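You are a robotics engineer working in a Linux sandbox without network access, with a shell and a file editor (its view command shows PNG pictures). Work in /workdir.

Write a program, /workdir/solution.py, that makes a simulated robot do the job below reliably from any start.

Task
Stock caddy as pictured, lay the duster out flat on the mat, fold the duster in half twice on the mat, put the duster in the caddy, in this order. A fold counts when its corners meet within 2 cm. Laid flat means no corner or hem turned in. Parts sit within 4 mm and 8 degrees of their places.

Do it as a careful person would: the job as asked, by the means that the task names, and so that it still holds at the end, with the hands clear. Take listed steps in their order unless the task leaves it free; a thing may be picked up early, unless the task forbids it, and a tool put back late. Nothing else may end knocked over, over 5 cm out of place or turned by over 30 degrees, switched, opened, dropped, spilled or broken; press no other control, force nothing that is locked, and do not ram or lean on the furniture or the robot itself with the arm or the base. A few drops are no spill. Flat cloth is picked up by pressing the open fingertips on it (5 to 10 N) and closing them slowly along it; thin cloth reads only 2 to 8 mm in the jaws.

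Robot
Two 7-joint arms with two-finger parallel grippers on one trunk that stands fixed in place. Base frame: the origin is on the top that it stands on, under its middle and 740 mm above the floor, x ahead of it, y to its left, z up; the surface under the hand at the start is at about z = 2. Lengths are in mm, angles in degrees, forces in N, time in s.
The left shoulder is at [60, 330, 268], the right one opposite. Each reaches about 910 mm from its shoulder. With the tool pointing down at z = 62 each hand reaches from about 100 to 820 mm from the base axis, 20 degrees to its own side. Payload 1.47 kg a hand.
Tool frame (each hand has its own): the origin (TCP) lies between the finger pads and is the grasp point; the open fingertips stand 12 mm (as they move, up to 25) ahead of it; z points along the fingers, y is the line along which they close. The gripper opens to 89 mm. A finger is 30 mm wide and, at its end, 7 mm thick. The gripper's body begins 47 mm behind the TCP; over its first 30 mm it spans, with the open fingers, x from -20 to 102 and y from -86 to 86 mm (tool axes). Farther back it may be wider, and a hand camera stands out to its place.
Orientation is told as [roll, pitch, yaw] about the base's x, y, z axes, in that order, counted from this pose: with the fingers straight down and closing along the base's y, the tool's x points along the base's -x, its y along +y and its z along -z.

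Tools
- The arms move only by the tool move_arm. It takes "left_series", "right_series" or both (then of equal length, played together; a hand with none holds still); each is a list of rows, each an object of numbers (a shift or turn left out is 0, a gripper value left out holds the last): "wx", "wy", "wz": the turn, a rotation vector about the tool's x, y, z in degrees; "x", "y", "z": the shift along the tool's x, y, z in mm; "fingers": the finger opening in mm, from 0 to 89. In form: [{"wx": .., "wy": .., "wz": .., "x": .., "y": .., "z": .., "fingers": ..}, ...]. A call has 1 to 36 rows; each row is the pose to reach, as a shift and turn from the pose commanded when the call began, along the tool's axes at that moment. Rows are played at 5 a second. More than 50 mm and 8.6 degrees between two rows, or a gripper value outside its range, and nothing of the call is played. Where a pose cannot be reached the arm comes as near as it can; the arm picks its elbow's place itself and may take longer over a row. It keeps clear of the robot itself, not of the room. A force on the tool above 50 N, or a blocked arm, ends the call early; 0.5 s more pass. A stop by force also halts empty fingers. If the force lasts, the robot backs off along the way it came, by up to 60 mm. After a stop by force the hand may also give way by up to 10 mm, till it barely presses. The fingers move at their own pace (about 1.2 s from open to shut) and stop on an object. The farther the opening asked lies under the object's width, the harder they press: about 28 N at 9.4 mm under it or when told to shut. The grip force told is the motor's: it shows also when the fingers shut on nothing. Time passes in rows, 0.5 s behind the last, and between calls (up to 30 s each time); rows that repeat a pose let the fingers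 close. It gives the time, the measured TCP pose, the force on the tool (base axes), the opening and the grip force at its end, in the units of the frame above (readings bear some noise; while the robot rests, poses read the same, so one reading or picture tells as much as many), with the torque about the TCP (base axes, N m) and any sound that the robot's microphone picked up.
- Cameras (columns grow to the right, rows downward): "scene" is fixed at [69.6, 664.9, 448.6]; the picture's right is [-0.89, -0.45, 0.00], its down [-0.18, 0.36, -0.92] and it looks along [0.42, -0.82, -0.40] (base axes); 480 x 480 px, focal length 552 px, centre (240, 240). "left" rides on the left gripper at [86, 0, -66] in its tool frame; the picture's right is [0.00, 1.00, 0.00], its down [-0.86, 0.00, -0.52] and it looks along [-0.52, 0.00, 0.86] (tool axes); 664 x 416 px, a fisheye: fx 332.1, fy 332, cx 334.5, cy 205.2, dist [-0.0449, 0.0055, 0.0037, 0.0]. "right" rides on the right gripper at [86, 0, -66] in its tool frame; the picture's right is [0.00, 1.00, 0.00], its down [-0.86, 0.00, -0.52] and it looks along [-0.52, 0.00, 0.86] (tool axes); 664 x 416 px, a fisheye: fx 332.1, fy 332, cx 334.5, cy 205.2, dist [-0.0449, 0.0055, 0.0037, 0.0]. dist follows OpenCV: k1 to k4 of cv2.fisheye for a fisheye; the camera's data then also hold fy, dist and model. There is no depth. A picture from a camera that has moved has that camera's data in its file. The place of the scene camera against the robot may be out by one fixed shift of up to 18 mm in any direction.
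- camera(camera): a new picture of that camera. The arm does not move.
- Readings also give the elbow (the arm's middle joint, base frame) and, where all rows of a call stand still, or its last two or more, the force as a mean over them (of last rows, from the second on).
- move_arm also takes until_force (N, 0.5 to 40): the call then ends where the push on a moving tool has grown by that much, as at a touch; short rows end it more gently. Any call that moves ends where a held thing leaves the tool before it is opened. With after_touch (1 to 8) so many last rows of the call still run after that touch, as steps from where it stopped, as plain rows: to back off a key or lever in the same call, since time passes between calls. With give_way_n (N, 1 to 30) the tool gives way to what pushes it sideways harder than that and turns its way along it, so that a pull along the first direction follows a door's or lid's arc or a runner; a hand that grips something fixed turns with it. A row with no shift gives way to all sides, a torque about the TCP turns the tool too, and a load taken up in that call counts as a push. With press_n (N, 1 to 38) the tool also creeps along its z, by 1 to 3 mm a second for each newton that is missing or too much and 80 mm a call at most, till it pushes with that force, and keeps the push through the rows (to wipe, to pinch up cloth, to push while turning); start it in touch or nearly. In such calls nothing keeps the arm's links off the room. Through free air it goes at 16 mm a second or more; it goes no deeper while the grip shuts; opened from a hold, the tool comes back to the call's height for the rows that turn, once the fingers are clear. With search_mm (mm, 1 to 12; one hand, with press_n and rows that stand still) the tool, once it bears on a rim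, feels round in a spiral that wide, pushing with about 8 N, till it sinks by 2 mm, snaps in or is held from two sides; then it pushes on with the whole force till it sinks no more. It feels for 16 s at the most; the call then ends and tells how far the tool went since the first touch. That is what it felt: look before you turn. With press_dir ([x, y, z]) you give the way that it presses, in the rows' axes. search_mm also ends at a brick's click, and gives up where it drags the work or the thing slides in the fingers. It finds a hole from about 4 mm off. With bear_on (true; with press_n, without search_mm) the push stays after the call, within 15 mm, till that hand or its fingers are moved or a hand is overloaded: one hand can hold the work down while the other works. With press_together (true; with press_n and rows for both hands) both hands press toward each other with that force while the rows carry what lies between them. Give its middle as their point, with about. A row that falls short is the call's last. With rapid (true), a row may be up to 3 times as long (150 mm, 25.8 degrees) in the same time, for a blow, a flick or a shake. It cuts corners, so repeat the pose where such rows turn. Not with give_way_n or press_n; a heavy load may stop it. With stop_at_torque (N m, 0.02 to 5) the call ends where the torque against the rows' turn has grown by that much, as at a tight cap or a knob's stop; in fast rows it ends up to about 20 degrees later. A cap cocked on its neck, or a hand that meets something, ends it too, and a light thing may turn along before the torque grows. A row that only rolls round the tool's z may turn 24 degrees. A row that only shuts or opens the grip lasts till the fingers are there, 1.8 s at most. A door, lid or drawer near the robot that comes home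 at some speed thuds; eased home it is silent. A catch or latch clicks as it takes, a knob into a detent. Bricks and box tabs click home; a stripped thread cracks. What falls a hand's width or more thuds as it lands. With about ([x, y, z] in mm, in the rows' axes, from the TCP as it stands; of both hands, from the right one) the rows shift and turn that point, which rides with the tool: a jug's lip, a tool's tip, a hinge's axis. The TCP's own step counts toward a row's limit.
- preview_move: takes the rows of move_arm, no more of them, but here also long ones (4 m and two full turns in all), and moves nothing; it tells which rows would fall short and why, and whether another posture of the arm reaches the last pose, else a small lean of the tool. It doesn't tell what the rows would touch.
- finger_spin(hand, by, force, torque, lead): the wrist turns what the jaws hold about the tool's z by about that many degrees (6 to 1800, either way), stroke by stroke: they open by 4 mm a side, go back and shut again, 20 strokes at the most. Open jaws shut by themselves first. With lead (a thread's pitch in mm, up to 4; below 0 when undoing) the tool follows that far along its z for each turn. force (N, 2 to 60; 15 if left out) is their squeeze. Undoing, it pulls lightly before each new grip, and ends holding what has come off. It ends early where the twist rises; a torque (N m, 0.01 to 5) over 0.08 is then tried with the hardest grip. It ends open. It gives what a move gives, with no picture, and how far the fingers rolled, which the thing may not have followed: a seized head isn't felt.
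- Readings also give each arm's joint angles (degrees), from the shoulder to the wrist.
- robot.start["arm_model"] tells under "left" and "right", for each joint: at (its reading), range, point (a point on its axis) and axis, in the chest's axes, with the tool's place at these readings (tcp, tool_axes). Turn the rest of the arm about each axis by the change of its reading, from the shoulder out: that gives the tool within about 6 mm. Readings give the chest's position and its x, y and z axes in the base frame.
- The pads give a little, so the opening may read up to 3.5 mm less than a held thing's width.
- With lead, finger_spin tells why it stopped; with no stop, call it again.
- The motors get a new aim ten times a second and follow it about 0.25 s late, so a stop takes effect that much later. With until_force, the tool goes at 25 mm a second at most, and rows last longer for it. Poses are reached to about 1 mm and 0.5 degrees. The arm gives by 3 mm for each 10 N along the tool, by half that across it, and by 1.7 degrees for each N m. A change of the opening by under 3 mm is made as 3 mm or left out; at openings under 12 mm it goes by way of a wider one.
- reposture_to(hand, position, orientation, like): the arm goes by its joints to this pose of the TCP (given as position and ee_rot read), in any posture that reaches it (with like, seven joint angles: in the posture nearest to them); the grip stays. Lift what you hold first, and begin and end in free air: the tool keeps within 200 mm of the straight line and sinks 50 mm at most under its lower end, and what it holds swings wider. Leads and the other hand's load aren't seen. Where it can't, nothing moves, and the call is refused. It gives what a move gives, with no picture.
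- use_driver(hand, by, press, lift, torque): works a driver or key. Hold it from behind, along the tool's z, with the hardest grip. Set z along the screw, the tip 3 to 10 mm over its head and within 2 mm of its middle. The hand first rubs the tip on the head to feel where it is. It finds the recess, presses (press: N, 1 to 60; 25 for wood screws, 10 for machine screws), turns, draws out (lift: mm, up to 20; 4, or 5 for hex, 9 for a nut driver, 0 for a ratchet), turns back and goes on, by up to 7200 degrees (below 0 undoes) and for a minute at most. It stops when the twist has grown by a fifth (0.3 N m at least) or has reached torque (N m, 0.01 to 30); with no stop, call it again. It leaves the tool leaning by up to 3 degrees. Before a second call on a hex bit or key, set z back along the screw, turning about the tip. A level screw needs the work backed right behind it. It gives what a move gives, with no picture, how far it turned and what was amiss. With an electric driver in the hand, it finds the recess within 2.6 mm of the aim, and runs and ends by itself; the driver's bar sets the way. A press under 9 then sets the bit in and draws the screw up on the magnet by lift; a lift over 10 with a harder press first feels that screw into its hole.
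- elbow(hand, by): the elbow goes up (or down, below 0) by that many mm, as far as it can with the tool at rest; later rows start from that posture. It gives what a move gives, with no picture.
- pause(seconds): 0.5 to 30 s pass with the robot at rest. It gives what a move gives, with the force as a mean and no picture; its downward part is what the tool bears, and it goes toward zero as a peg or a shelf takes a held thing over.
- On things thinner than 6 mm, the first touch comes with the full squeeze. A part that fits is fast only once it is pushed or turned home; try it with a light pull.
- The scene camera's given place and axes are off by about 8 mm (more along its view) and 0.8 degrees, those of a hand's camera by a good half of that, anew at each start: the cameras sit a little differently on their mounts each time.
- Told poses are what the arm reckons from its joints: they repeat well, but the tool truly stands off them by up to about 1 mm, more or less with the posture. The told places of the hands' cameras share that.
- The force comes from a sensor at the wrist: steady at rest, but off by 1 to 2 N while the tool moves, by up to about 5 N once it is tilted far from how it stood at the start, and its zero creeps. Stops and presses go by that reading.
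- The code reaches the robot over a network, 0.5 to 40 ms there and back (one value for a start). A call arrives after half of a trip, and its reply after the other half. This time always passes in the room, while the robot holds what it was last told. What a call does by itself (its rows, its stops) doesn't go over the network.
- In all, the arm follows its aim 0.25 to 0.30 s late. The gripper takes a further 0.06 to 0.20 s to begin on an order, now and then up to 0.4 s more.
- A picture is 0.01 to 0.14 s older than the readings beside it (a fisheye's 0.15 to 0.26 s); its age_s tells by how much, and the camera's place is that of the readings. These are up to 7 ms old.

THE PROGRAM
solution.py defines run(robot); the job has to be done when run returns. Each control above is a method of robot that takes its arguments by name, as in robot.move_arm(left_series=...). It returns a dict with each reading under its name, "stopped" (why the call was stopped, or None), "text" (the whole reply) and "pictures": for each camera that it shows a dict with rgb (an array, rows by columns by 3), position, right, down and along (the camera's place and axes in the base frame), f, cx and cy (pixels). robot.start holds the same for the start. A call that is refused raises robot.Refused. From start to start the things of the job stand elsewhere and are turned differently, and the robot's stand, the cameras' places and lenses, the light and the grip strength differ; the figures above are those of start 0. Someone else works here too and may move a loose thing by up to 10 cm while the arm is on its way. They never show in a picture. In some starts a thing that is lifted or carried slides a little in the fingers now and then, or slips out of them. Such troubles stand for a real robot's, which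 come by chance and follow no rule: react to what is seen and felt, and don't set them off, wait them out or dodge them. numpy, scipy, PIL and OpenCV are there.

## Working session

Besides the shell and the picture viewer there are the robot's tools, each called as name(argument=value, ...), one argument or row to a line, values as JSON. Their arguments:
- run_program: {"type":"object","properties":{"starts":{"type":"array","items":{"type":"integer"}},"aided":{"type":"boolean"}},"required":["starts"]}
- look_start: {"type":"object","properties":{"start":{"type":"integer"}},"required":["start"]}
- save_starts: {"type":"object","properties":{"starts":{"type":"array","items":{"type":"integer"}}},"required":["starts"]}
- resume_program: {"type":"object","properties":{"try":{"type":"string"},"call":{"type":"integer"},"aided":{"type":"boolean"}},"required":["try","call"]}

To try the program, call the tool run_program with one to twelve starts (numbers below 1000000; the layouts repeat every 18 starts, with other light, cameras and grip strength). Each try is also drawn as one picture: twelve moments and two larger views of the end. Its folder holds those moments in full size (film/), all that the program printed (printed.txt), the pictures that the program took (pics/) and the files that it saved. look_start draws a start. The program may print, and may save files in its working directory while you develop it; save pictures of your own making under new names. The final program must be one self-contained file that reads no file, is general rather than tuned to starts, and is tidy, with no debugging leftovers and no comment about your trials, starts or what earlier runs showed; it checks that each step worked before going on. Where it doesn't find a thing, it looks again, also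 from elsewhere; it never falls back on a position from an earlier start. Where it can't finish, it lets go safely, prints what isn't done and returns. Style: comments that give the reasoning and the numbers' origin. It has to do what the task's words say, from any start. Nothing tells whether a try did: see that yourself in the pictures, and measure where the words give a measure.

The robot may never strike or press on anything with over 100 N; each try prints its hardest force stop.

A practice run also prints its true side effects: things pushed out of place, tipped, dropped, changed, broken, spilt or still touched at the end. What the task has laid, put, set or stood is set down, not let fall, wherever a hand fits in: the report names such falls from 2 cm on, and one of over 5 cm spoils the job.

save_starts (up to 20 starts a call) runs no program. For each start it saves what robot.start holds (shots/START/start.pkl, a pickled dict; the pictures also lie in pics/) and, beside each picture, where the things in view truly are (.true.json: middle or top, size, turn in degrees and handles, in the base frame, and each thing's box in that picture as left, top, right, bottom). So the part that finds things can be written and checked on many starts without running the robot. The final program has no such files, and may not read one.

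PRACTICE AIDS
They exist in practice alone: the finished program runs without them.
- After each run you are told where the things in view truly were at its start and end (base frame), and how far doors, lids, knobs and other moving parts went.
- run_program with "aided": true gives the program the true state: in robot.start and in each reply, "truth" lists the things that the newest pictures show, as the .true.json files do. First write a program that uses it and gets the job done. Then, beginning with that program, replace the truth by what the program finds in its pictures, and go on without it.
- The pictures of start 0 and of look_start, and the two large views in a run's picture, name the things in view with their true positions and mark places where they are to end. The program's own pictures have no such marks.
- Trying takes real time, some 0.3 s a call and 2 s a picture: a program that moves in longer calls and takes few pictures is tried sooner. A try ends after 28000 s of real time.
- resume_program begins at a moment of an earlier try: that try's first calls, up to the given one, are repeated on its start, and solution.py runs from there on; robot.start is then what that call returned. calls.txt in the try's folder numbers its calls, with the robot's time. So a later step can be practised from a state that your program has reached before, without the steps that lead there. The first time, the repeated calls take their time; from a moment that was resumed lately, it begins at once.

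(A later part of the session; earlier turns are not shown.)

```bash
cd /workdir && cat dev/p5_*.py dev/p6_*.py
```

```text
# ---------------------------------------------------------------------------------------------
# The workbench: looking round, and keeping clear of what stands there
# ---------------------------------------------------------------------------------------------

# The leaflet stands behind the mat and the wall behind that; figures in the mat's frame, measured
# in pictures, with 8 mm to spare.
LEAFLET_FOOT, LEAFLET_LEAN, LEAFLET_TOP, LEAFLET_WIDTH = 192.0, 0.5, 270.0, 436.0
WALL = 390.0
MAST_RADIUS, ARM_RADIUS = 85.0, 100.0  # with the distance that the robot keeps from itself
NEAREST, FARTHEST = 185.0, 700.0       # the reach from an arm's base with the fingers down
TRAVEL_Z = 300.0                       # a TCP this high has the whole hand above the leaflet
# Places and yaws from which the right camera sees the whole of its side of the table.
OVERVIEWS = (((380, -310, 520), -90), ((380, -400, 500), -100), ((420, -220, 520), -120))


def hand_points(pose, opening):
    """Points on the outside of a hand: fingers, linkage, body, camera and wrist."""
    tip, half = tip_reach(opening), opening / 2
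    slabs = [((-15, 0, 15), half, tip), ((-15, 0, 15), half + 8, tip), ((-15, 0, 15), half + 14, tip - 18),
             ((-18, 0, 18), half + 28, tip - 38), ((-20, 20), half + 42, -47), ((-42, 42), 55, -77),
             ((70, 102), 25, -47), ((115,), 25, -90), ((-45, 45), 35, -200)]
    local = np.array([[x, side * y, z] for xs, y, z in slabs for x in xs for side in (-1, 1)])
    return pose.position + local @ pose.axes.T


def room_from(points, item, foot, axis):
    """How far points are from an item, taken as a cylinder."""
    along = (points - foot) @ axis
    aside = np.linalg.norm(points - foot - along[:, None] * axis, axis=1) - item.width / 2
    return float(np.max([aside, along - item.height, -along], axis=0).min())


def find_leaflet(view, mat):
    """Between which y of the mat's frame the leaflet stands, by the two green caddies in its lower row."""
    z, y = np.meshgrid(np.arange(0.0, 140.0, 2.0), np.arange(-400.0, 350.0, 2.0), indexing="ij")
    face = at_height(mat.world(np.stack([LEAFLET_FOOT + 8 + LEAFLET_LEAN * z, y], -1)), z)
    places = sorted(y[patch].mean() for patch in patches(view.sample(caddy_mask(view), face) > 0.5, 700))
    if len(places) != 2 or abs(places[1] - places[0] - 200) > 30:
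        return -LEAFLET_WIDTH / 2 - 60, LEAFLET_WIDTH / 2 + 10  # anywhere behind the mat
    middle = places[1] - 102.0
    return middle - LEAFLET_WIDTH / 2, middle + LEAFLET_WIDTH / 2


class Bench:
    """What the robot knows of its workbench, and its means of looking at it."""

    def __init__(self, robot):
        self.arms = Arms(robot)
        self.mounts = {h: np.zeros(6) for h in HANDS}
        self.mat = self.caddy = self.leaflet = None

    def look(self, *hands):
        """New views. A picture is up to 0.26 s older than its pose, so the arms come to rest first."""
        self.arms.call("pause", seconds=0.5)
        views = [View(self.arms.robot.camera(camera=h)["pictures"][h], self.mounts[h], self.arms.opening(h))
                 for h in hands]
        return views[0] if len(views) == 1 else views

    def room(self, points):
        """How far points are from the wall, the leaflet, the mast and the arms' columns."""
        x, y = self.mat.local(points).T
        z = points[:, 2]
        leaflet = np.max([0.9 * (LEAFLET_FOOT + LEAFLET_LEAN * z - x), z - LEAFLET_TOP,
                          self.leaflet[0] - y, y - self.leaflet[1]], axis=0)
        columns = [np.linalg.norm(points[:, :2] - base, axis=1) - ARM_RADIUS for base in self.arms.base.values()]
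        return float(np.min([WALL - x, leaflet, np.linalg.norm(points[:, :2], axis=1) - MAST_RADIUS, *columns]))

    def caddy_room(self, points):
        """How far points are from the stocked caddy: from its walls, and from its row of items."""
        def outside(middle, size):
            return (np.abs(self.caddy.local(points) - middle) - np.divide(size, 2)).max(1)

        z = points[:, 2]
        walls = np.max([outside(CADDY_MIDDLE, CADDY_SIZE), -outside(TRAY_MIDDLE, TRAY_SIZE), z - CADDY_TOP], axis=0)
        # The row is 44 mm wide up to the spray's shoulder, and 26 mm above that.
        rows = [np.maximum(outside((0, 0), (width, 215)), z - CADDY_FLOOR - top) for width, top in ((44, 79), (26, 116))]
        return float(min(walls.min(), np.min(rows)))

    def transit_height(self, hand, goal, least=160.0):
        """The lowest height from which the hand's way to a goal passes the leaflet."""
        now, goal = self.arms.aim[hand], self.arms.unwound(hand, goal)
        for height in np.arange(least, TRAVEL_Z + 30, 20.0):
            way = [now.toward(goal, share).at_z(height) for share in np.linspace(0, 1, 15)]
            room = [self.room(hand_points(pose, OPEN)) for pose in way]
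            if min(room) >= min(20.0, room[0], room[-1]):
                return height
        return TRAVEL_Z + 30

    def travel(self, hand, goal, height, **options):
        """Up to a height, across, and down to the goal; the way across bends round the arm's base."""
        arms = self.arms
        for last_try in (False, True):
            now = arms.aim[hand]
            start, end = (arms.drawn_in(hand, pose.at_z(max(height, pose.position[2])))
                          for pose in (now, arms.unwound(hand, goal)))
            half = start.toward(end, 0.5)
            short = min(280.0, max(arms.radius(hand, pose.position) for pose in (start, end))) - arms.radius(hand, half.position)
            half = half.moved(at_height(max(short, 0.0) * unit(half.position[:2] - arms.base[hand]), 0.0))
            # At full stretch the hand first rises as straight as it can, and comes down the same way.
            up, down = (arms.drawn_in(hand, low.at_z((low.position[2] + high.position[2]) / 2))
                        for low, high in ((now, start), (goal, end)))
            if arms.follow({hand: [up, start, half, end, down, goal]}, **options):
                return
            if arms.stopped or last_try:
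                raise Trouble(f"the {hand} hand did not arrive: {arms.stopped or 'out of reach'}")
            show(arms,hand,'SHORT of %s'%(goal,))  #DBG
            arms.square_up(hand, tolerance=5.0)

    def move(self, hand, goal, least=160.0, **options):
        self.travel(hand, goal, self.transit_height(hand, goal, least), **options)

    def parking(self, hand):
        """A pose out of the other hand's way."""
        side = 1 if hand == "left" else -1
        return Pose([360.0, 480.0 * side, TRAVEL_Z + 30], 150.0 * side)

    def park(self, hand):
        goal = self.parking(hand)
        if dist(self.arms.aim[hand].position, goal.position) > 10:
            self.travel(hand, goal._replace(yaw=self.arms.aim[hand].yaw) if self.arms.wrist(
                hand, goal.position, self.arms.aim[hand].yaw) < 140 else goal, 200.0)

    def relocate_caddy(self):
        """Find the caddy again by its outline, from above; it may have been moved, but hardly turned round."""
        for yaw, aside in ((-270, (0, 0)), (-180, (40, 100)), (-90, (40, -100))):
            eye = at_height(self.caddy.world(np.add(CADDY_MIDDLE, aside)), 400.0)
            goal = camera_pose(eye, yaw, 15.0)
            outward = unit(goal.position[:2] - self.arms.base["right"])
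            goal = goal.moved(at_height(outward * max(260 - self.arms.radius("right", goal.position), 0), 0.0))
            self.move("right", goal, TRAVEL_Z)
            view = self.look("right")
            caddy = caddy_by_outline(view, self.caddy)
            log('relocate',caddy and np.array(caddy)-self.caddy)  #DBG
            if caddy:
                self.caddy = caddy
                return view
        raise Trouble("the caddy was not found again")

    def relocate_leaflet(self):
        self.park("left")
        self.travel("right", camera_pose(*OVERVIEWS[0]), TRAVEL_Z, fingers=OPEN)
        self.leaflet = find_leaflet(self.look("right"), self.mat)

    def survey(self):
        """Find the mat and the caddy and calibrate both cameras; gives the left camera's views."""
        arms = self.arms
        arms.go_both({h: [arms.aim[h].at_z(max(arms.aim[h].position[2], TRAVEL_Z + 30))] for h in HANDS}, fingers=OPEN)
        mat = caddy = None
        for place, yaw in OVERVIEWS:
            arms.go_both({"left": [camera_pose((400, 150, 480), 90)], "right": [camera_pose(place, yaw)]})
            left, right = ([view] for view in self.look(*HANDS))
            mat, caddy = mat or find_mat(right[0]), caddy or find_caddy(right[0])
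            if mat and caddy:
                break
        else:
            raise Trouble("the mat and the caddy were not found")
        # Different yaws, heights and tilts separate the mount's six figures from one another.
        for yaw, tilt, height, aside in ((180, 20, 300, (60, 230)), (270, 8, 360, (20, 330)), (270, 25, 250, (0, 200))):
            holes = at_height(caddy.world((0, 0)), height - 30)
            over_holes = camera_pose(holes + at_height(bearing(-yaw) * (tilt - CAMERA_TILT) * 3, 0.0), -yaw, tilt)
            arms.go_both({"left": [camera_pose(at_height(mat.world(aside), height + 50), yaw, tilt)],
                          "right": [over_holes]})
            for views, view in zip((left, right), self.look(*HANDS)):
                views.append(view)
        self.mat, self.caddy = calibrate(self.mounts["right"], mat, right, caddy, right[1:])
        calibrate(self.mounts["left"], self.mat, left, self.caddy)  # by the mat alone
        self.leaflet = find_leaflet(right[0], self.mat)
        return left


# ---------------------------------------------------------------------------------------------
# Stocking the caddy
# ---------------------------------------------------------------------------------------------

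CARRY_Z = 150.0   # a carried item's foot passes 30 mm over the tallest item in the caddy
JAW_PLAY = 18.0   # the jaws come down this much wider than the item
GOOD_FIT = 0.42   # the overlap from which a sighting counts; true ones reach 0.5 to 0.9
POOR_FIT = 0.28   # in a dark picture they fall to a third
HOLE_DEPTH = CADDY_TOP - CADDY_FLOOR


class HemmedIn(Trouble):
    """An item has too little room round it."""


class Stocker:
    """Brings each item to its hole. The right hand does it; the left passes on what is too far."""

    def __init__(self, bench, views):
        self.bench, self.arms = bench, bench.arms
        self.filled = set()
        self.seen = {}
        self.doubted = {}  # places to disregard, by item
        self.note(views)

    def floor(self, point):
        return MAT_Z if (np.abs(self.bench.mat.local(point)) < MAT_SIZE / 2).all() else 0.0

    def open_table(self, item, point):
        """Whether a loose item can be there: not in the leaflet, which shows look-alikes, nor in the holes."""
        x, y = self.bench.mat.local(point)
        in_leaflet = x > LEAFLET_FOOT and self.bench.leaflet[0] < y < self.bench.leaflet[1] - 20
        in_holes = (np.abs(self.bench.caddy.local(point)) < (35, 115)).all()
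        in_reach = min(self.arms.radius(h, point) for h in HANDS) < FARTHEST + 100
        doubted = item in self.doubted and dist(point[:2], self.doubted[item][:2]) < 60
        return x < WALL and in_reach and not in_leaflet and not in_holes and not doubted

    def loose(self):
        return [item for item in ITEMS if item.hole not in self.filled]

    def note(self, views, wanted=None):
        """Take the best sighting of each loose item in these views; gives the items seen.

        A poor fit is enough to confirm a place. To give a place up takes a fit nearly as good as the one that
        it rests on, unless the item was wanted there.
        """
        fresh = {}
        for item in self.loose():
            seen, known = find_item(views, item, partial(self.open_table, item), self.floor), self.seen.get(item)
            logitem(self.arms,item,seen)  #DBG
            if known and seen.score > POOR_FIT and dist(seen.foot, known.foot) < 10:
                fresh[item] = seen._replace(score=max(seen.score, known.score))
            elif seen.score > max(GOOD_FIT, known.score - 0.2 if known and item != wanted else 0):
                fresh[item] = seen
        self.seen.update(fresh)
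        return fresh

    def search(self, item):
        """Look over the table from several sides; true as soon as the item shows."""
        self.seen.pop(item, None)
        for hand, aside, yaw in (("right", (60, 60), -270), ("left", (60, 620), 270), ("left", (-20, 380), 20),
                                 ("left", (220, 400), 180), ("right", (60, -60), -180), ("right", (40, -240), -90)):
            self.bench.park(other(hand))
            goal = camera_pose(at_height(self.bench.mat.world(aside), 400.0), yaw, 8.0)
            try:
                self.bench.travel(hand, goal, TRAVEL_Z, fingers=OPEN)
            except Trouble as why:
                print(f"Looking from where the hand got to: {why}")
            if item in self.note([self.bench.look(hand)]):
                return True
        return False

    def shows_elsewhere(self, item):
        """What no hand can get at may be a look-alike; true if a search finds the item in another place."""
        known = self.seen[item]
        self.doubted[item] = known.foot
        found = self.search(item)
        del self.doubted[item]
        self.seen.setdefault(item, known)
        return found

    def lies(self, item):
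        return self.seen[item].axis[2] < 0.5

    def grasp_pose(self, item, foot, yaw):
        return Pose(foot + UP * grasp_height(item), yaw)

    def grasps(self, item):
        """The poses that take the item: a standing one from any side, a lying one across its axis."""
        foot, axis, _ = self.seen[item]
        if not self.lies(item):
            return [self.grasp_pose(item, foot, yaw) for yaw in range(0, 360, 10)]
        middle = foot + 0.4 * item.height * axis
        z = self.floor(middle) + 4 + tip_reach(item.width)
        return [Pose(at_height(middle, z), heading(axis) + side) for side in (0, 180)]

    def clearance(self, item, pose):
        """The room that the open hand has at a pose, from the furniture and the other items."""
        points = hand_points(pose, item.width + JAW_PLAY)
        return min([self.bench.room(points),
                    *(room_from(points, near, *seen[:2]) for near, seen in self.seen.items() if near != item)])

    def plan_grasp(self, item, hovering):
        """The hand and the pose that take the item with most room. A hand that hovers over it is preferred."""
        options = []
        for hand in HANDS:
            for pose in (self.arms.unwound(hand, grasp) for grasp in self.grasps(item)):
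                here = hand == hovering and abs(pose.yaw - self.arms.aim[hand].yaw) < 5 + 15 * self.lies(item)
                farthest = FARTHEST + (15 if hand == "left" else -25) + 15 * here
                wrist = self.arms.wrist(hand, pose.position, pose.yaw)
                if NEAREST < self.arms.radius(hand, pose.position) < farthest and wrist < WRIST_RANGE:
                    room = self.clearance(item, pose)
                    # More than 15 mm of room is of no use; then the right hand, which saves passing
                    # the item on, and a yaw near the one at the caddy decide.
                    merit = min(room, 15.0) + 8 * (hand == "right") + 11 * (here and room > 3)
                    merit -= abs(abs(pose.yaw) - 240) / 100 + max(wrist - 140, 0) / 5
                    options.append((merit, room, here, hand, pose))
        _, room, here, hand, pose = max(options, key=lambda option: option[0], default=(0, -99, False, None, None))
        if room < -3:
            raise HemmedIn(f"no hand can get at the {item.name}")
        return hand, pose, here and dist(pose.position[:2], self.arms.aim[hand].position[:2]) < 15

    def hover(self, item):
        """Bring a hand over the item until a look from there confirms the grasp; gives both."""
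        hovering = None
        for _ in range(6):
            if item not in self.seen and not self.search(item):
                raise Trouble(f"the {item.name} was not found")
            hand, grasp, confirmed = self.plan_grasp(item, hovering)
            log('plan',item.name,hand,round(grasp.yaw),'room %.0f'%self.clearance(item,grasp),confirmed)  #DBG
            if confirmed:
                return hand, grasp
            self.bench.park(other(hand))
            self.bench.move(hand, grasp.at_z(max(i.height for i in ITEMS) + 42), fingers=OPEN)
            hovering = hand
            if item not in self.note([self.bench.look(hand)], item):
                hovering = None
                del self.seen[item]
        raise Trouble(f"the {item.name} is not where it seems to be")

    def holds(self, hand, item):
        return abs(self.arms.opening(hand) - item.width) < 0.3 * item.width and self.arms.squeeze(hand) > 3

    def take(self, hand, item, grasp):
        """Come down along the fingers, feeling for anything in the way, and shut them on the item."""
        arms, back = self.arms, -grasp.axes[:, 2]
        above = grasp.moved(back * (arms.aim[hand].position[2] - grasp.position[2]) / back[2])
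        del self.seen[item]
        arms.go(hand, above, fingers=item.width + JAW_PLAY)
        if arms.follow({hand: [grasp]}, step=5.0, until_force=6.0):
            arms.set_fingers([hand], item.width - 14)
        show(arms,hand,'shut')  #DBG
        if not self.holds(hand, item):
            raise Trouble(f"the fingers missed the {item.name}")

    def carry(self, hand, item, goal):
        """Lift the item and bring it over a goal, a grasp pose."""
        above = goal.moved(UP * CARRY_Z)
        self.bench.move(hand, above, above.position[2], step=35.0)
        if not self.holds(hand, item):
            raise Trouble(f"the {item.name} slipped out")

    def set_down(self, hand, item, goal):
        """Lower the item till it touches; it may have slid down in the fingers, so the last 25 mm are felt."""
        self.arms.go(hand, goal.moved(UP * 25), step=30.0)
        self.arms.follow({hand: [goal.moved(UP * -15)]}, step=5.0, until_force=3.0)
        show(self.arms,hand,'set down')  #DBG
        self.let_go(hand, item)

    def let_go(self, hand, item):
        self.arms.set_fingers([hand], item.width + JAW_PLAY)
        now = self.arms.aim[hand]
        clear = now.moved(-80 * now.axes[:, 2])
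        self.arms.go(hand, clear, clear.at_z(max(clear.position[2], 165.0)))

    def free_spot(self, item, spots):
        """The first of these places on the mat with no other item near."""
        places = [at_height(self.bench.mat.world(spot), MAT_Z) for spot in spots]
        return max(places, key=lambda place: min(
            [130.0, *(dist(place, seen.foot) for near, seen in self.seen.items() if near != item)]))

    def stand(self, hand, item):
        """Stand the item on the mat, where both hands have room, to be gripped afresh."""
        foot = self.free_spot(item, ((50, 110), (-40, 130), (50, 20)))
        goals = [self.arms.unwound(hand, self.grasp_pose(item, foot, yaw)) for yaw in range(0, 360, 10)]
        goal = min(goals, key=lambda pose: abs(pose.yaw - self.arms.aim[hand].yaw) + 30 * max(
            25 - min(self.clearance(item, pose), self.arms.ease(hand, pose)), 0))
        self.carry(hand, item, goal)
        # If it has turned in the jaws, the hand leans so that the item stands upright all the same.
        tool = self.arms.aim[hand]
        held = ItemFit(self.bench.look(hand), item).held(tool)
        upright = turn(np.degrees(np.arccos(min(held.axis[2], 1.0))) * unit(np.cross(held.axis, UP)))
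        log('stand',item.name,held)  #DBG
        self.set_down(hand, item, Pose.from_axes(foot + upright @ (tool.position - held.foot), upright @ tool.axes))
        self.seen[item] = Sighting(foot, UP, 1.0)

    def ready_to_raise(self, item):
        """Whether a lying item is on the mat's middle with its top to the left."""
        foot, axis, _ = self.seen[item]
        return abs(wrap(heading(axis) - 90)) < 25 and (np.abs(self.bench.mat.local(foot) - (50, 0)) < 70).all()

    def lay_ready(self, hand, item, grasp):
        """Take a lying item straight from above and lay it where there is room to raise it."""
        foot, axis, _ = self.seen[item]
        place = self.free_spot(item, ((60, 40), (20, 10), (100, 10)))
        goal = Pose(at_height(place, grasp.position[2] - self.floor(grasp.position) + MAT_Z),
                    grasp.yaw + 90 - heading(axis))
        self.take(hand, item, grasp)
        self.carry(hand, item, goal)
        self.set_down(hand, item, goal)
        along = np.array([0.0, 1.0, 0.0])
        self.seen[item] = Sighting(place + UP * item.width / 2 - 0.4 * item.height * along, along, 1.0)

    def raise_up(self, item):
        """Take a lying item with the hand leaning 50 degrees over its top; a quarter turn then stands it up."""
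        foot, axis, _ = self.seen[item]
        height = 0.7 * item.grip + 12
        # The leaning finger's lowest corner is 19 mm under the pad's middle, which is 11 mm ahead of the TCP.
        pad = at_height(foot + height * axis, MAT_Z + 22)
        grasp = Pose(pad, heading(axis), lean_toward(-axis, 50))
        grasp = grasp.moved(-11 * grasp.axes[:, 2])
        self.bench.park("left")
        self.bench.move("right", grasp.moved(-70 * grasp.axes[:, 2]), fingers=item.width + JAW_PLAY)
        self.take("right", item, grasp)
        upright = turn(90 * np.cross(axis, UP))
        place = at_height(foot, MAT_Z)
        goal = Pose.from_axes(place + upright @ (grasp.position - foot), upright @ grasp.axes)
        self.arms.go("right", grasp.moved(UP * 90), goal.moved(UP * 60), step=25.0)
        self.set_down("right", item, goal)
        self.seen[item] = Sighting(place, UP, 1.0)

    def check_caddy(self, view, caddy):
        """Correct a guess at the caddy's place by the rims of its empty holes; false if they are not there."""
        for reach in (4.0, 2.0):
            rims = hole_rims(view, caddy, reach, self.filled)
            if len(rims[1]) < 14:
                return False
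            # Two holes or fewer tell the caddy's turn less well than it is known already.
            free = 3 if len(set(rims[1])) > 2 else 2
            fit = least_squares(lambda p: softened(off_hole_rims(view, rims, Frame(*p, *caddy[free:])), 0.3),
                                caddy[:free])
            caddy = Frame(*fit.x, *caddy[free:])
        log('caddy',np.array(caddy)-self.bench.caddy,len(rims[1]),round(np.median(np.abs(fit.fun)),2))  #DBG
        if np.median(np.abs(fit.fun)) > 0.4:
            return False
        self.bench.caddy = caddy
        return True

    def seat_pose(self, item):
        """The jaws close across the row of holes, and the camera is on the side of the empty ones."""
        caddy = self.bench.caddy
        return self.grasp_pose(item, at_height(hole_places(caddy)[item.hole], CADDY_FLOOR), caddy.angle + 90)

    def over_hole(self, item):
        """Hold the item over its hole, wherever the caddy now is; gives the view from there."""
        for _ in range(3):
            self.carry("right", item, self.seat_pose(item))
            view = self.bench.look("right")
            if self.check_caddy(view, self.bench.caddy):
                return view
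            self.bench.relocate_caddy()
        raise Trouble("the caddy's holes were not found")

    def insert(self, item):
        """Lower the item into its hole; false if it has shifted in the jaws or keeps landing on the rim."""
        arms = self.arms
        held = ItemFit(self.over_hole(item), item).held(arms.aim["right"])
        if dist(held.foot, arms.aim["right"].position - UP * grasp_height(item)) > 5:
            log('SHIFTED',item.name,held)  #DBG
            return False
        seat = self.seat_pose(item)
        # The last 50 mm over the rim are felt, since a slide straight down hardly shows on some items.
        arms.go("right", seat.moved(UP * (HOLE_DEPTH + 50)), step=30.0)
        for _ in range(6):
            arms.call("pause", seconds=0.5)
            idle = arms.torque("right")
            arms.follow({"right": [seat.moved(UP * -6)]}, step=5.0, until_force=4.0)
            show(arms,'right','touch %s'%(arms.pose('right').position-seat.position).round(1))  #DBG
            # The holes are only 1.5 mm wider than the items: a light push gets a foot past the edge.
            for _ in range(7):
                before = arms.pose("right").position[2]
                if before > seat.position[2] + 2:
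                    arms.press({"right": [{"z": 0.0}] * 4}, 5.0)
                    show(arms,'right','push %s %s'%((arms.pose('right').position-seat.position).round(1),arms.torque('right')-idle))  #DBG
                if arms.pose("right").position[2] > before - 2:
                    break
            if not self.holds("right", item):
                raise Trouble(f"the {item.name} slipped out")
            if arms.pose("right").position[2] < seat.position[2] + HOLE_DEPTH / 2:
                self.let_go("right", item)
                return True
            # The torque tells on which side the foot stands on the rim; the hole is on the other.
            aside = unit(np.cross(arms.torque("right") - idle, UP))
            arms.go("right", arms.aim["right"].moved(UP * 7))
            seat = seat.moved(1.2 * aside)
            arms.go("right", seat.at_z(arms.aim["right"].position[2]))
        return False

    def seated(self, item):
        """Whether the item shows in its hole, or at least nowhere else."""
        hole = at_height(hole_places(self.bench.caddy)[item.hole], CADDY_FLOOR)
        seen = ItemFit(self.bench.look("right"), item).refine(lambda p: (at_height(p, CADDY_FLOOR), UP), hole[:2], (3, 3))
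        log('seated',item.name,(seen.foot-hole).round(1),round(seen.score,2),(truth(self.arms,item.name) or {}).get('centre'))  #DBG
        if (seen.score > 0.25 and dist(seen.foot, hole) < 8) or not self.search(item):
            self.seen[item] = Sighting(hole, UP, 1.0)
            return True
        return False

    def advance(self, item):
        """Bring the item one step nearer to its hole."""
        hand, grasp = self.hover(item)
        if not self.lies(item):
            self.take(hand, item, grasp)
            if hand == "left" or not self.insert(item):
                self.stand(hand, item)
            elif self.seated(item):
                self.filled.add(item.hole)
        elif self.ready_to_raise(item):
            self.raise_up(item)
        else:
            self.lay_ready(hand, item, grasp)

    def free_hands(self, item):
        """After a mishap: set down what is still held, and rise clear."""
        for hand in HANDS:
            now = self.arms.aim[hand]
            if self.holds(hand, item):
                try:
                    self.stand(hand, item)
                except Trouble:
                    self.set_down(hand, item, self.arms.aim[hand].at_z(grasp_height(item)))
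            elif now.position[2] < 150:
                self.let_go(hand, item)

    def stock(self):
        """An item needs two steps at most when all goes well, and two more after a fall."""
        for item in ITEMS * 3:
            for _ in range(7):
                if item.hole in self.filled:
                    break
                try:
                    self.advance(item)
                except HemmedIn as why:
                    if not self.shows_elsewhere(item):
                        print(f"Taking the others first: {why}")
                        break
                except Trouble as why:
                    print(f"Trying again: {why}")
                    log('TROUBLE',why)  #DBG
                    self.free_hands(item)
                    if item not in self.seen and not self.search(item):
                        break
        if self.loose():
            raise Trouble("not in the caddy: " + ", ".join(item.name for item in self.loose()))
```

```bash
cd /workdir && cat dev/cs.py; ls runs | tail -20; python3 dev/cs.py $(ls runs | grep '^06[12]_') | cut -c1-600
```

```text
# one-line-per-action summary of the cloth part of logs
import sys,re,os
for r in sys.argv[1:]:
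    L=open(f'runs/{r}/log.txt',errors='ignore').read(); L=L[L.find('STOCKED'):].split('\n'); out=[]; print('==',r)
    for i,l in enumerate(L):
        l=re.sub(r'^\[ *\d+\] ','',l)
        if l.startswith('LOOK'):
            m=re.search(r'LOOK ([\d.]+) t (\d+)',l); out.append('=%s@%s'%(m[1][1:] if m[1][0]=='0' else m[1],m[2]))
            d=re.search(r'AB (\d+) DC (\d+) AD (\d+) BC (\d+) AC (\d+) BD (\d+)',l)
            if d and i+2<len(L) and 'PACK' in L[i+2]: out[-1]+='{%s}'%','.join(x for x in d.groups() if int(x)<90)
        elif l.startswith('PAIR'): out.append('P'+re.search(r'course (-?\d+)',l)[1].replace('-90','m').replace('180','n').replace('0','f')+':'+'/'.join(x.replace(' ','') for x in re.findall(r"'([A-D\d ]*)'\)",l)))
        elif l.startswith('pinched'): out.append(re.search(r'\[.*?\]',l)[0].replace(' ',''))
        elif l.startswith('STRETCH'): out.append('S'+l[8]+('-' if 'None' in l else ''))
        elif l.startswith(('TRAIL','IRON','REHEARSE','TIMEUP','DRAW','FOLD','STOW','REDO','DONE','CRASH')): out.append(l.split()[0].replace('IRON','I'+''.join(l.split()[1:2]))+('-' if 'None' in l[:15] else ''))
        elif l.startswith('TROUBLE'): out.append('!'+l[8:38])
        elif l.startswith('  PACK'): out.append(l[6:].replace(' ','').replace('.]',']').replace('.',',',1))
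    print(' '.join(out))
065_start11
066_start11
067_start11
068_start11
069_start11
070_start11
071_start11
072_start11
073_start11
074_start11
075_start11
076_start11
077_start11
078_start11
079_start11
080_start11
081_start11
082_start11
083_start11
084_start11
== 061_start14

== 062_start1
=.26@240 TRAIL [2.7] =.33@276 Pf:B11/A44 [3.1,2.3] =.47@346 Pn:/ [1.7,2.1] =.45@406 Pf:B25C33/A34D41 [2.1,2.1] =.56@468 Pn:/D20 [2.3,2.1] =.63@539 Pm:A38/D23 [2.1,2.1] =.89@625 S3 =.96@659 I13 =.95@691 DRAW =.93@717 I13 =.93@735 Pm:B25/A38 [2.1,2.1] =.88@795 S3 =.96@836 I2 =.96@866 DRAW =.98@894 FOLD [2.7,2.7] =.49@953{13,12} 1[0,-1]0.983 FOLD [4.0,4.0] =.25@1010{22,18,30,21,26,23} 2[2,8]0.95 REHEARSE [9.7] =.23@1053{48,49,41,42,46,29} 2[-5,10]0.878 STOW [2.3] !the fingers missed the pack's  =.21@1090{43,50,37,44,43,30} 2[-5,-2]0.879 REDO =.22@1093 TRAIL [2.1] =.31@1127 Pn:D22/A39C45 [7.6,2.7]
== 062_start11
=.23@363 TRAIL [4.3] =.37@404 Pn:C36/D27 [2.2,4.0] =.88@464 S2 =.92@493 DRAW =.96@513 FOLD [2.9,2.9] =.48@576{9,10} 1[-3,1]0.983 FOLD [4.0,8.6] =.27@642{30,14,50,59,38,70} 2[8,28]0.859 REDO =.28@646 TRAIL [2.2] =.34@680 Pn:C41D47/D50 [2.2,4.0] =.63@756 Pm:D31/A50 [2.2,4.0] =.67@836 Pf:C33/B31 [1.4,2.5] [2.9] =.91@923 S0 =.96@964 I2 =.96@982 Pm:C41/B39 [2.2,2.5] =.88@1046 S3 =.95@1086 DRAW =.96@1106 FOLD [2.5,2.9] =.48@1167{8,4} 1[-2,-2]0.986 FOLD [4.3,4.0] =.25@1230{10,16,25,2,12,18} 2[-0,5]0.975 REHEARSE [9.7] =.26@1280{33,73,26,60,55,57} 2[4,26]0.837 STOW [2.5] !the fingers missed the pack's
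== 062_start13
=.22@230 TRAIL [5.6] =.33@270 Pf:D28/ [1.9,1.9] =.59@357 Pn:A32/C19B31 [2.4,1.9] =.81@419 S2 =.87@454 Pm:A31/B31 [2.4,1.9] =.78@522 S3 =.83@553 I0 =.20@587 Pn:/D18 [6.7,4.5] =.28@663 Pf:C33/A37B54 [2.4,6.7] =.49@727 Pn:B28/A35 [2.4,2.4] =.86@791 S2 =.91@821 I02 =.83@852 Pm:C42/D39 [2.4,2.4] =.88@914 S3 =.95@947 DRAW =.97@974 S1 =.98@1015 FOLD [2.4,2.4] =.49@1074{10,7} 1[0,1]0.975 FOLD [3.5,4.5] =.25@1133{5,4,21,26,24,23} 2[1,3]0.97 REHEARSE [8.3] =.25@1178{8,57,25,41,42,25} 2[18,21]0.762 STOW [2.4] !the fingers missed the pack's  =.25@1219{12,83,52,52,51,41} 2[19,29]0.721 REDO =.26@1222 TRAIL 
== 062_start14
=.26@248 TRAIL [3.5] =.34@290 Pf:A38D48/ [3.1,2.7] =.56@358 Pn:A34D47/B31 [2.3,3.1] !left and right hand did not ar =.94@428 I13 =.93@471 DRAW =.96@493 I1 =.96@522 S1 =.99@552 DRAW =.98@578 FOLD [2.7,2.3] =.49@638{8,9} 1[-3,6]0.977 FOLD [2.0,2.7] =.33@695{83,21} 2[18,92]0.705 REDO =.34@698 TRAIL [2.0] =.23@741 Pn:B25A31/D44C59 [1.6,3.5] =.38@804 Pf:B50/ [1.2,3.5] [2.3] =.48@890 Pn:B40/A42 [2.0,1.6] =.87@953 S2 =.95@982 DRAW =.95@1004 FOLD [2.7,2.3] =.48@1059{8,2} 1[-3,-1]0.977 FOLD [2.3,2.3] =.33@1117{11,63,73} 2[36,68]0.699 REDO =.34@1121 TRAIL [2.0] =.27@1161 Pn:B39A48/C44A47B57 [1.6,4.7] =.
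== 062_start15
=.24@279 TRAIL [2.8] =.35@319 Pf:A48/ [6.8,2.5] =.32@384 Pn:D30/C33 [2.5,2.5] =.39@454 Pf:A50/D29 [2.5,2.5] =.73@515 Pm:B16/C29 [2.5,1.9] =.87@576 S3 =.92@616 I3 =.94@646 DRAW =.95@668 I3 =.95@686 Pm:D39/C36 [2.5,1.9] =.88@754 S3 =.96@794 I2 =.96@823 DRAW =.96@849 I2 =.96@876 S1 =.98@914 DRAW =.97@933 S2 =.98@961 Pm:A39/D38 [2.5,1.6] =.90@1025 S3 =.97@1054 I1 =.96@1072 DRAW =.96@1098 I1 =.95@1127 Pm:B24/A39 [1.9,2.5] =.86@1196 S3 =.97@1237 DRAW =.97@1256 FOLD [2.8,2.5] =.48@1320{22,12} 1[-1,-3]0.985 FOLD [3.7,2.8] =.27@1376{64,64,23,20,77,52} 2[20,21]0.807 REDO =.27@1380 TRAIL [7.8] !left hand
== 062_start2
=.24@270 TRAIL [5.2] =.35@317 Pn:B41/ [2.0,2.4] =.66@390 Pn:A41/B41 [2.0,2.0] =.89@454 S2 =.96@487 I3 =.94@514 Pm:D38/C35 [2.0,2.4] =.86@570 S3 =.95@610 DRAW =.97@637 FOLD [2.8,2.8] =.49@698{5,5} 1[-1,-1]0.984 FOLD [4.4,2.8] =.25@752{19,5,9,12,13,14} 2[1,3]0.978 REHEARSE [4.4] =.25@802{19,5,18,5,21,5} 2[1,3]0.97 STOW [4.0] =.26@852{13,17,36,19,31,28} 2[7,14]0.889 DONE
== 062_start3
=.24@200 TRAIL [4.0] =.37@245 Pn:B31/C8 [2.1,3.2] =.71@313 Pf:B33/A33 [2.5,1.5] [2.9] =.86@399 S0- I2 =.88@419 S0- Pm:C20/D31 [6.8,2.5] =.81@477 S3 =.86@523 I3 =.86@542 I3 =.86@560 S2- S1 =.96@597 DRAW =.94@624 Pm:A37/D36 [2.1,2.1] =.92@678 S3 =.97@720 DRAW =.98@750 FOLD [2.5,2.9] =.49@816{5,6} 1[-2,2]0.982 FOLD [4.4,4.4] =.26@878{9,34,2,36,35,8} 2[6,16]0.907 REDO =.27@882 TRAIL [0.0] [3.6] =.28@957 Pf:/ [6.1,2.1] =.41@1021 Pn:A26D46/C31B44 [1.5,2.1] [4.0] =.39@1111 Pn:A37/C30 [3.2,2.5] =.39@1177 Pn:A36/C31 [2.9,2.5] =.36@1249 Pf:/B9D34 [2.5,5.5] =.42@1316 Pf:A33/B14D29 [2.5,3.6] TIMEUP
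== 062_start4
=.25@287 TRAIL [1.9] =.43@331 Pn:C36/D41 [1.9,2.4] =.84@406 S2 =.97@439 Pm:D31/A34 [1.9,2.4] =.79@508 S3 =.86@544 Pf:C21/B22 [2.4,1.9] =.76@610 S0 =.78@649 Pm:D30/A32 [1.6,1.9] =.73@722 Pf:C19/B21 [2.4,2.4] =.67@789 Pm:D30/A23 [2.4,2.4] =.78@850 S3 =.82@892 I0 =.82@918 Pf:C31/B32 [2.4,2.4] =.79@982 S0 =.89@1021 I3 =.88@1048 Pm:C42/B43 [2.4,2.4] =.76@1121 S3 =.88@1160 I12 =.87@1204 Pn:D44/A32 [0.0,2.4] [2.7] =.75@1298 Pm:C38/B39 [2.4,1.9] =.80@1369 S3 =.89@1410 DRAW =.97@1437 I1 =.97@1466 FOLD [2.7,2.7] =.49@1528{19,7} 1[-0,1]0.976 FOLD [1.9,2.7] =.28@1585{62,25,39,43} 2[24,35]0.769 REDO =.29@1
== 062_start5
=.23@342 TRAIL [1.9] =.43@385 Pn:C37B55/D19 [1.5,4.6] [2.7] =.77@479 S2 =.82@514 I3 =.82@540 Pm:B37/A40 [1.9,1.9] =.87@603 S3 =.95@644 I2 =.89@674 DRAW =.96@701 I2 =.97@728 DRAW =.98@756 FOLD [2.7,2.7] =.48@817{3,21} 1[-2,-2]0.986 FOLD [4.2,2.7] =.29@870{72,86,35,26,86,82} 2[22,27]0.828 REDO =.29@873 TRAIL [3.0] =.23@914 Pn:D55A59/C26B37 [3.4,2.3] =.51@981 Pf:D28/C34 [3.0,2.3] =.53@1047 Pn:A57/B25 [1.9,4.2] =.63@1115 Pf:D20/C30 [0.0,2.3] [2.3] =.85@1203 S0 =.94@1238 I3 =.95@1265 Pm:A34/B32 [2.3,2.3] =.83@1327 S3 =.92@1367 DRAW =.92@1398 DRAW =.91@1424 S0 =.94@1457 S2 =.96@1490 S3- S1 =.97@1526
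== 062_start7
=.23@226 TRAIL [3.6] =.40@260 Pn:B40/C33 [2.4,7.2] =.75@331 Pm:C52/D40 [2.0,1.6] =.66@413 Pf:B30/A34 [2.0,2.4] =.88@481 S0 =.94@512 I2 =.93@530 DRAW =.94@549 I2 =.93@567 Pm:B39/A38 [2.4,2.0] !there is no room to lay the du =.40@652 Pn:D32C36/B30 [2.4,2.0] =.60@711 Pm:C29/B31 [2.4,2.4] =.81@768 S3 =.98@809 DRAW =.97@829 FOLD [2.8,2.4] =.48@890{7,28} 1[-1,-3]0.977 FOLD [3.6,7.6] =.26@948{13,27,7,30,31,8} 2[2,8]0.951 REHEARSE [10.0] =.24@998{30,61,32,57,77,42} 2[8,11]0.832 STOW [2.8] !the fingers missed the pack's  =.23@1044{28,59,31,46,67,43} 2[2,10]0.835 REDO =.23@1047 TRAIL [3.2] =.22@1089 Pn:
== 062_start8
=.22@296 TRAIL [4.4] =.23@339 Pf:D30/C33 [3.1,4.4] =.33@407 Pn:A25/B12C32 [3.7,2.4] =.37@475 Pf:B23D33/ [2.4,4.8] =.36@539 Pf:B22D32/ [3.1,4.4] =.36@608 Pf:B20D34/ [4.1,6.1] =.39@676 Pf:/B27D38 [2.4,4.8] =.50@742 Pn:A56/ [4.4,3.7] =.43@807 Pf:B21D31/C41 [2.0,4.8] =.68@868 Pm:A32/D35 [2.4,2.4] =.89@941 S3 =.95@982 I2 =.95@1010 DRAW =.95@1039 S1 =.47@1079 Pf:B39/D50 [2.0,1.7] !the duster slipped out =.37@1146 Pn:C20A29/D39 [7.1,2.4] =.74@1218 Pm:A38/D39 [2.4,2.0] =.80@1279 S3 =.90@1313 DRAW =.95@1340 S1 =.98@1378 FOLD [2.7,2.7] =.48@1444{27,13} 1[-1,0]0.975 FOLD TIMEUP
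== 062_start9
=.25@228 TRAIL [2.3] =.43@274 Pn:B59/A26C32 [5.6,5.9] !the duster slipped out =.41@356 TRAIL [3.3] =.50@404 Pn:/B33 [6.3,2.0] =.62@473 Pn:D14/ [5.6,5.6] =.72@539 Pf:C29/B30 [2.3,1.7] =.91@604 S0 =.96@640 I2 =.94@658 Pf:C33/B30 [2.3,6.3] !left and right hand did not ar =.93@710 I2 =.93@730 Pn:D34/A33 [2.3,2.0] =.79@793 S2- Pf:C32/B30 [2.3,2.3] =.87@864 S0 =.96@896 I2 =.77@915 Pf:C33/B30 [2.3,2.3] =.93@978 S0 =.98@1012 I2 =.72@1032 Pf:C32/B31 [2.3,1.7] =.89@1092 S0 =.97@1128 I2 =.59@1147 Pn:D36/A34 [5.3,0.7] [2.0] =.69@1235 Pn:D33/A40 [1.7,2.3] =.73@1296 Pm:D31/A22 [0.0,2.3] [2.6] TIMEUP
```

```bash
cd /workdir && for r in 15 4 5 7 8 2 3; do echo "== $r"; grep -n -B3 -A9 'FOLD (' runs/062_start$r/log.txt | grep -E 'LOOK|FOLD|hung|pinched' | cut -c1-260 | head -6; done
```

```text
== 15
209-[2848] LOOK 0.97 t 1256 [[224,-280,3],[214,-10,4],[486,1,10],[490,-262,18]] AB 267 DC 272 AD 270 BC 263 AC 384 BD 374 top 18 0.98 open 88.7 0.0
211:[2851] FOLD (18, {'left': 180.0, 'right': 180.0}, 0, -1, (-4, 80), 20.0, 0) 41.0 [{'l': ([352, -24, 28], 271), 'r': ([359, -252, 28], 271)}, {'l': ([461, -6, 34], 179), 'r': ([233, -4, 34], 179)}]
214-[2936] pinched [2.8, 2.5] from [13.3, 13.3] t 1296 [[240,-280,4],[230,-10,4],[474,0,10],[473,-266,18]] AB 234 DC 244 AD 270 BC 266 AC 365 BD 353 top 24 0.88 open 2.8 2.5
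215-[2974] hung3 t 1305 [[210,-171,29],[480,-179,26],[477,-188,29],[214,-207,44]] AB 39 DC 10 AD 270 BC 264 AC 268 BD 268 top 165 0.11 open 2.8 2.5
216-[3019] LOOK 0.48 t 1320 [[207,-133,2],[480,-139,2],[477,-138,14],[213,-125,22]] AB 22 DC 12 AD 273 BC 264 AC 270 BD 268 top 22 0.5 open 88.7 22.3
219:[3021] FOLD (7, {'left': 180.0, 'right': 0.0}, 90, 1, (40, 50), 20.0, 0) 41.0 [{'l': ([344, -9, 28], 269), 'r': ([342, -130, 28], 89)}, {'l': ([457, -41, 34], 269), 'r': ([456, -163, 34], 89)}]
== 4
215-[3570] LOOK 0.97 t 1466 [[233,-84,2],[498,-106,14],[487,-376,4],[210,-351,2]] AB 268 DC 270 AD 266 BC 278 AC 387 BD 378 top 14 0.98 open 88.8 88.8
217:[3572] FOLD (18, {'left': 180.0, 'right': 180.0}, 0, -1, (-4, 80), 20.0, 0) 41.0 [{'l': ([364, -114, 28], 266), 'r': ([349, -342, 28], 266)}, {'l': ([457, -104, 34], 179), 'r': ([229, -103, 34], 179)}]
220-[3657] pinched [2.7, 2.7] from [11.9, 11.6] t 1505 [[247,-83,2],[482,-107,22],[470,-379,4],[226,-355,2]] AB 273 DC 273 AD 237 BC 245 AC 371 BD 357 top 23 0.89 open 2.7 2.7
221-[3690] hung3 t 1514 [[475,-287,28],[475,-300,36],[203,-279,27],[210,-277,24]] AB 265 DC 273 AD 15 BC 8 AC 272 BD 266 top 164 0.11 open 2.7 2.7
222-[3720] LOOK 0.49 t 1528 [[481,-232,9],[470,-230,24],[201,-237,6],[207,-235,2]] AB 274 DC 270 AD 19 BC 7 AC 280 BD 264 top 24 0.51 open 88.8 21.9
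225:[3723] FOLD (7, {'left': 180.0, 'right': 0.0}, 90, 1, (40, 80), 20.0, 0) 41.0 [{'l': ([341, -108, 27], 269), 'r': ([340, -231, 28], 89)}, {'l': ([453, -108, 34], 269), 'r': ([453, -231, 34], 89)}]
== 5
143-[1562] LOOK 0.98 t 756 [[234,-388,2],[200,-122,4],[470,-85,2],[509,-356,4]] AB 277 DC 273 AD 268 BC 274 AC 384 BD 388 top 10 0.99 open 88.9 0.0
145:[1566] FOLD (18, {'left': 180.0, 'right': 180.0}, 0, -1, (-4, 80), 20.0, 0) 41.0 [{'l': ([337, -126, 28], 277), 'r': ([368, -352, 28], 277)}, {'l': ([460, -103, 34], 180), 'r': ([231, -103, 34], 180)}]
148-[1639] pinched [2.7, 2.7] from [12.5, 12.5] t 793 [[250,-390,2],[216,-123,3],[456,-88,2],[493,-359,4]] AB 245 DC 243 AD 269 BC 274 AC 366 BD 364 top 19 0.89 open 2.7 2.7
149-[1674] hung3 t 803 [[213,-277,25],[457,-299,44],[479,-287,32],[212,-290,25]] AB 13 DC 28 AD 246 BC 267 AC 266 BD 246 top 165 0.11 open 2.3 2.3
150-[1707] LOOK 0.48 t 817 [[210,-235,6],[460,-221,22],[475,-233,13],[208,-237,8]] AB 3 DC 21 AD 251 BC 267 AC 265 BD 253 top 25 0.52 open 88.9 21.7
153:[1710] FOLD (7, {'left': 180.0, 'right': 0.0}, 90, 1, (40, 80), 20.0, 0) 41.0 [{'l': ([345, -107, 28], 270), 'r': ([345, -228, 28], 90)}, {'l': ([455, -108, 34], 270), 'r': ([455, -230, 34], 90)}]
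== 7
146-[2049] LOOK 0.97 t 829 [[484,7,7],[218,-9,2],[224,-283,4],[502,-265,2]] AB 273 DC 274 AD 267 BC 279 AC 389 BD 382 top 10 0.98 open 88.4 0.0
148:[2052] FOLD (18, {'left': 180.0, 'right': 180.0}, 0, -1, (-4, 80), 20.0, 0) 41.0 [{'l': ([351, -22, 28], 272), 'r': ([359, -254, 28], 272)}, {'l': ([460, -2, 34], 179), 'r': ([228, -1, 34], 179)}]
150-[2140] pinched [2.8, 2.4] from [12.0, 13.2] t 866 [[473,7,6],[232,-9,2],[238,-281,4],[485,-269,2]] AB 276 DC 272 AD 242 BC 247 AC 372 BD 363 top 18 0.89 open 2.8 2.4
151-[2176] hung3 t 875 [[482,-196,34],[480,-174,28],[207,-160,26],[215,-184,26]] AB 267 DC 273 AD 23 BC 25 AC 277 BD 265 top 164 0.11 open 2.8 2.4
152-[2214] LOOK 0.48 t 890 [[481,-134,9],[480,-133,2],[207,-106,2],[210,-134,2]] AB 271 DC 274 AD 7 BC 28 AC 276 BD 270 top 17 0.5 open 88.4 22.4
155:[2216] FOLD (7, {'left': 180.0, 'right': 0.0}, 90, 1, (40, 50), 20.0, 0) 68.7 [{'l': ([343, -6, 28], 269), 'r': ([342, -128, 28], 89)}, {'l': ([441, -37, 34], 269), 'r': ([440, -159, 34], 89)}]
== 8
222-[3734] LOOK 0.98 t 1378 [[455,-353,6],[188,-366,8],[166,-91,8],[441,-80,8]] AB 273 DC 276 AD 267 BC 275 AC 390 BD 382 top 10 0.98 open 88.7 0.0
224:[3741] FOLD (30, {'left': 180.0, 'right': 180.0}, 0, -1, (10, 98), 20.0, 35) 41.0 [{'l': ([304, -117, 28], 273), 'r': ([317, -327, 28], 273)}, {'l': ([412, -86, 34], 179), 'r': ([202, -86, 34], 179)}]
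227-[3817] pinched [2.7, 2.7] from [12.9, 11.6] t 1420 [[442,-353,6],[203,-363,8],[181,-91,8],[423,-81,8]] AB 273 DC 273 AD 239 BC 242 AC 370 BD 358 top 25 0.87 open 2.7 2.7
228-[3859] hung3 t 1430 [[168,-267,28],[176,-258,31],[444,-245,28],[440,-263,28]] AB 272 DC 268 AD 12 BC 18 AC 277 BD 264 top 164 0.09 open 2.7 2.7
229-[3894] LOOK 0.48 t 1444 [[170,-219,4],[196,-214,2],[449,-211,3],[441,-220,7]] AB 271 DC 253 AD 27 BC 13 AC 279 BD 245 top 18 0.49 open 88.7 21.8
232:[3896] FOLD (11, {'left': 180.0, 'right': 0.0}, 90, 1, (40, 50), 20.0, 0) 41.0 [{'l': ([308, -94, 28], 269), 'r': ([308, -207, 28], 89)}, {'l': ([403, -143, 34], 269), 'r': ([403, -257, 34], 89)}]
== 2
109-[1436] LOOK 0.97 t 637 [[454,-54,2],[436,-322,4],[166,-312,3],[177,-40,5]] AB 277 DC 270 AD 269 BC 272 AC 387 BD 383 top 10 0.98 open 88.8 0.0
111:[1439] FOLD (18, {'left': 180.0, 'right': 180.0}, 0, -1, (-4, 80), 20.0, 35) 41.0 [{'l': ([315, -69, 28], 266), 'r': ([302, -297, 28], 266)}, {'l': ([406, -55, 34], 180), 'r': ([177, -56, 34], 180)}]
114-[1537] pinched [2.8, 2.8] from [12.4, 12.8] t 676 [[440,-53,2],[420,-325,5],[181,-314,2],[194,-42,4]] AB 246 DC 239 AD 273 BC 272 AC 368 BD 362 top 20 0.88 open 2.8 2.8
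115-[1571] hung3 t 684 [[428,-242,30],[161,-241,31],[157,-240,29],[428,-232,27]] AB 10 DC 5 AD 267 BC 271 AC 271 BD 267 top 165 0.1 open 2.8 2.8
116-[1606] LOOK 0.49 t 698 [[427,-190,8],[158,-188,5],[153,-187,4],[426,-188,4]] AB 5 DC 5 AD 269 BC 273 AC 274 BD 268 top 14 0.52 open 88.4 21.6
119:[1609] FOLD (11, {'left': 180.0, 'right': 0.0}, 90, 1, (40, 50), 20.0, 0) 41.0 [{'l': ([290, -64, 28], 270), 'r': ([290, -178, 28], 90)}, {'l': ([402, -95, 34], 270), 'r': ([402, -209, 34], 90)}]
== 3
129-[1753] LOOK 0.98 t 750 [[440,-330,3],[165,-314,2],[181,-44,2],[450,-57,6]] AB 273 DC 270 AD 275 BC 269 AC 386 BD 384 top 9 0.99 open 88.7 0.0
131:[1756] FOLD (18, {'left': 180.0, 'right': 180.0}, 0, -1, (-4, 98), 20.0, 35) 41.0 [{'l': ([316, -71, 28], 266), 'r': ([303, -301, 28], 266)}, {'l': ([409, -36, 34], 180), 'r': ([178, -36, 34], 180)}]
134-[1843] pinched [2.5, 2.9] from [12.7, 12.7] t 791 [[425,-332,3],[181,-319,2],[194,-45,2],[437,-57,5]] AB 275 DC 274 AD 244 BC 243 AC 368 BD 366 top 25 0.9 open 2.5 2.9
135-[1879] hung3 t 800 [[156,-214,29],[161,-214,26],[429,-222,33],[428,-226,32]] AB 272 DC 268 AD 6 BC 4 AC 273 BD 267 top 165 0.09 open 2.5 2.9
136-[1922] LOOK 0.49 t 816 [[154,-169,3],[158,-167,2],[432,-164,6],[428,-168,9]] AB 274 DC 274 AD 5 BC 6 AC 278 BD 270 top 15 0.5 open 88.7 22.0
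139:[1925] FOLD (7, {'left': 180.0, 'right': 0.0}, 90, 1, (40, 50), 20.0, 0) 68.7 [{'l': ([294, -40, 28], 269), 'r': ([293, -161, 28], 89)}, {'l': ([390, -90, 34], 270), 'r': ([390, -211, 34], 90)}]
```

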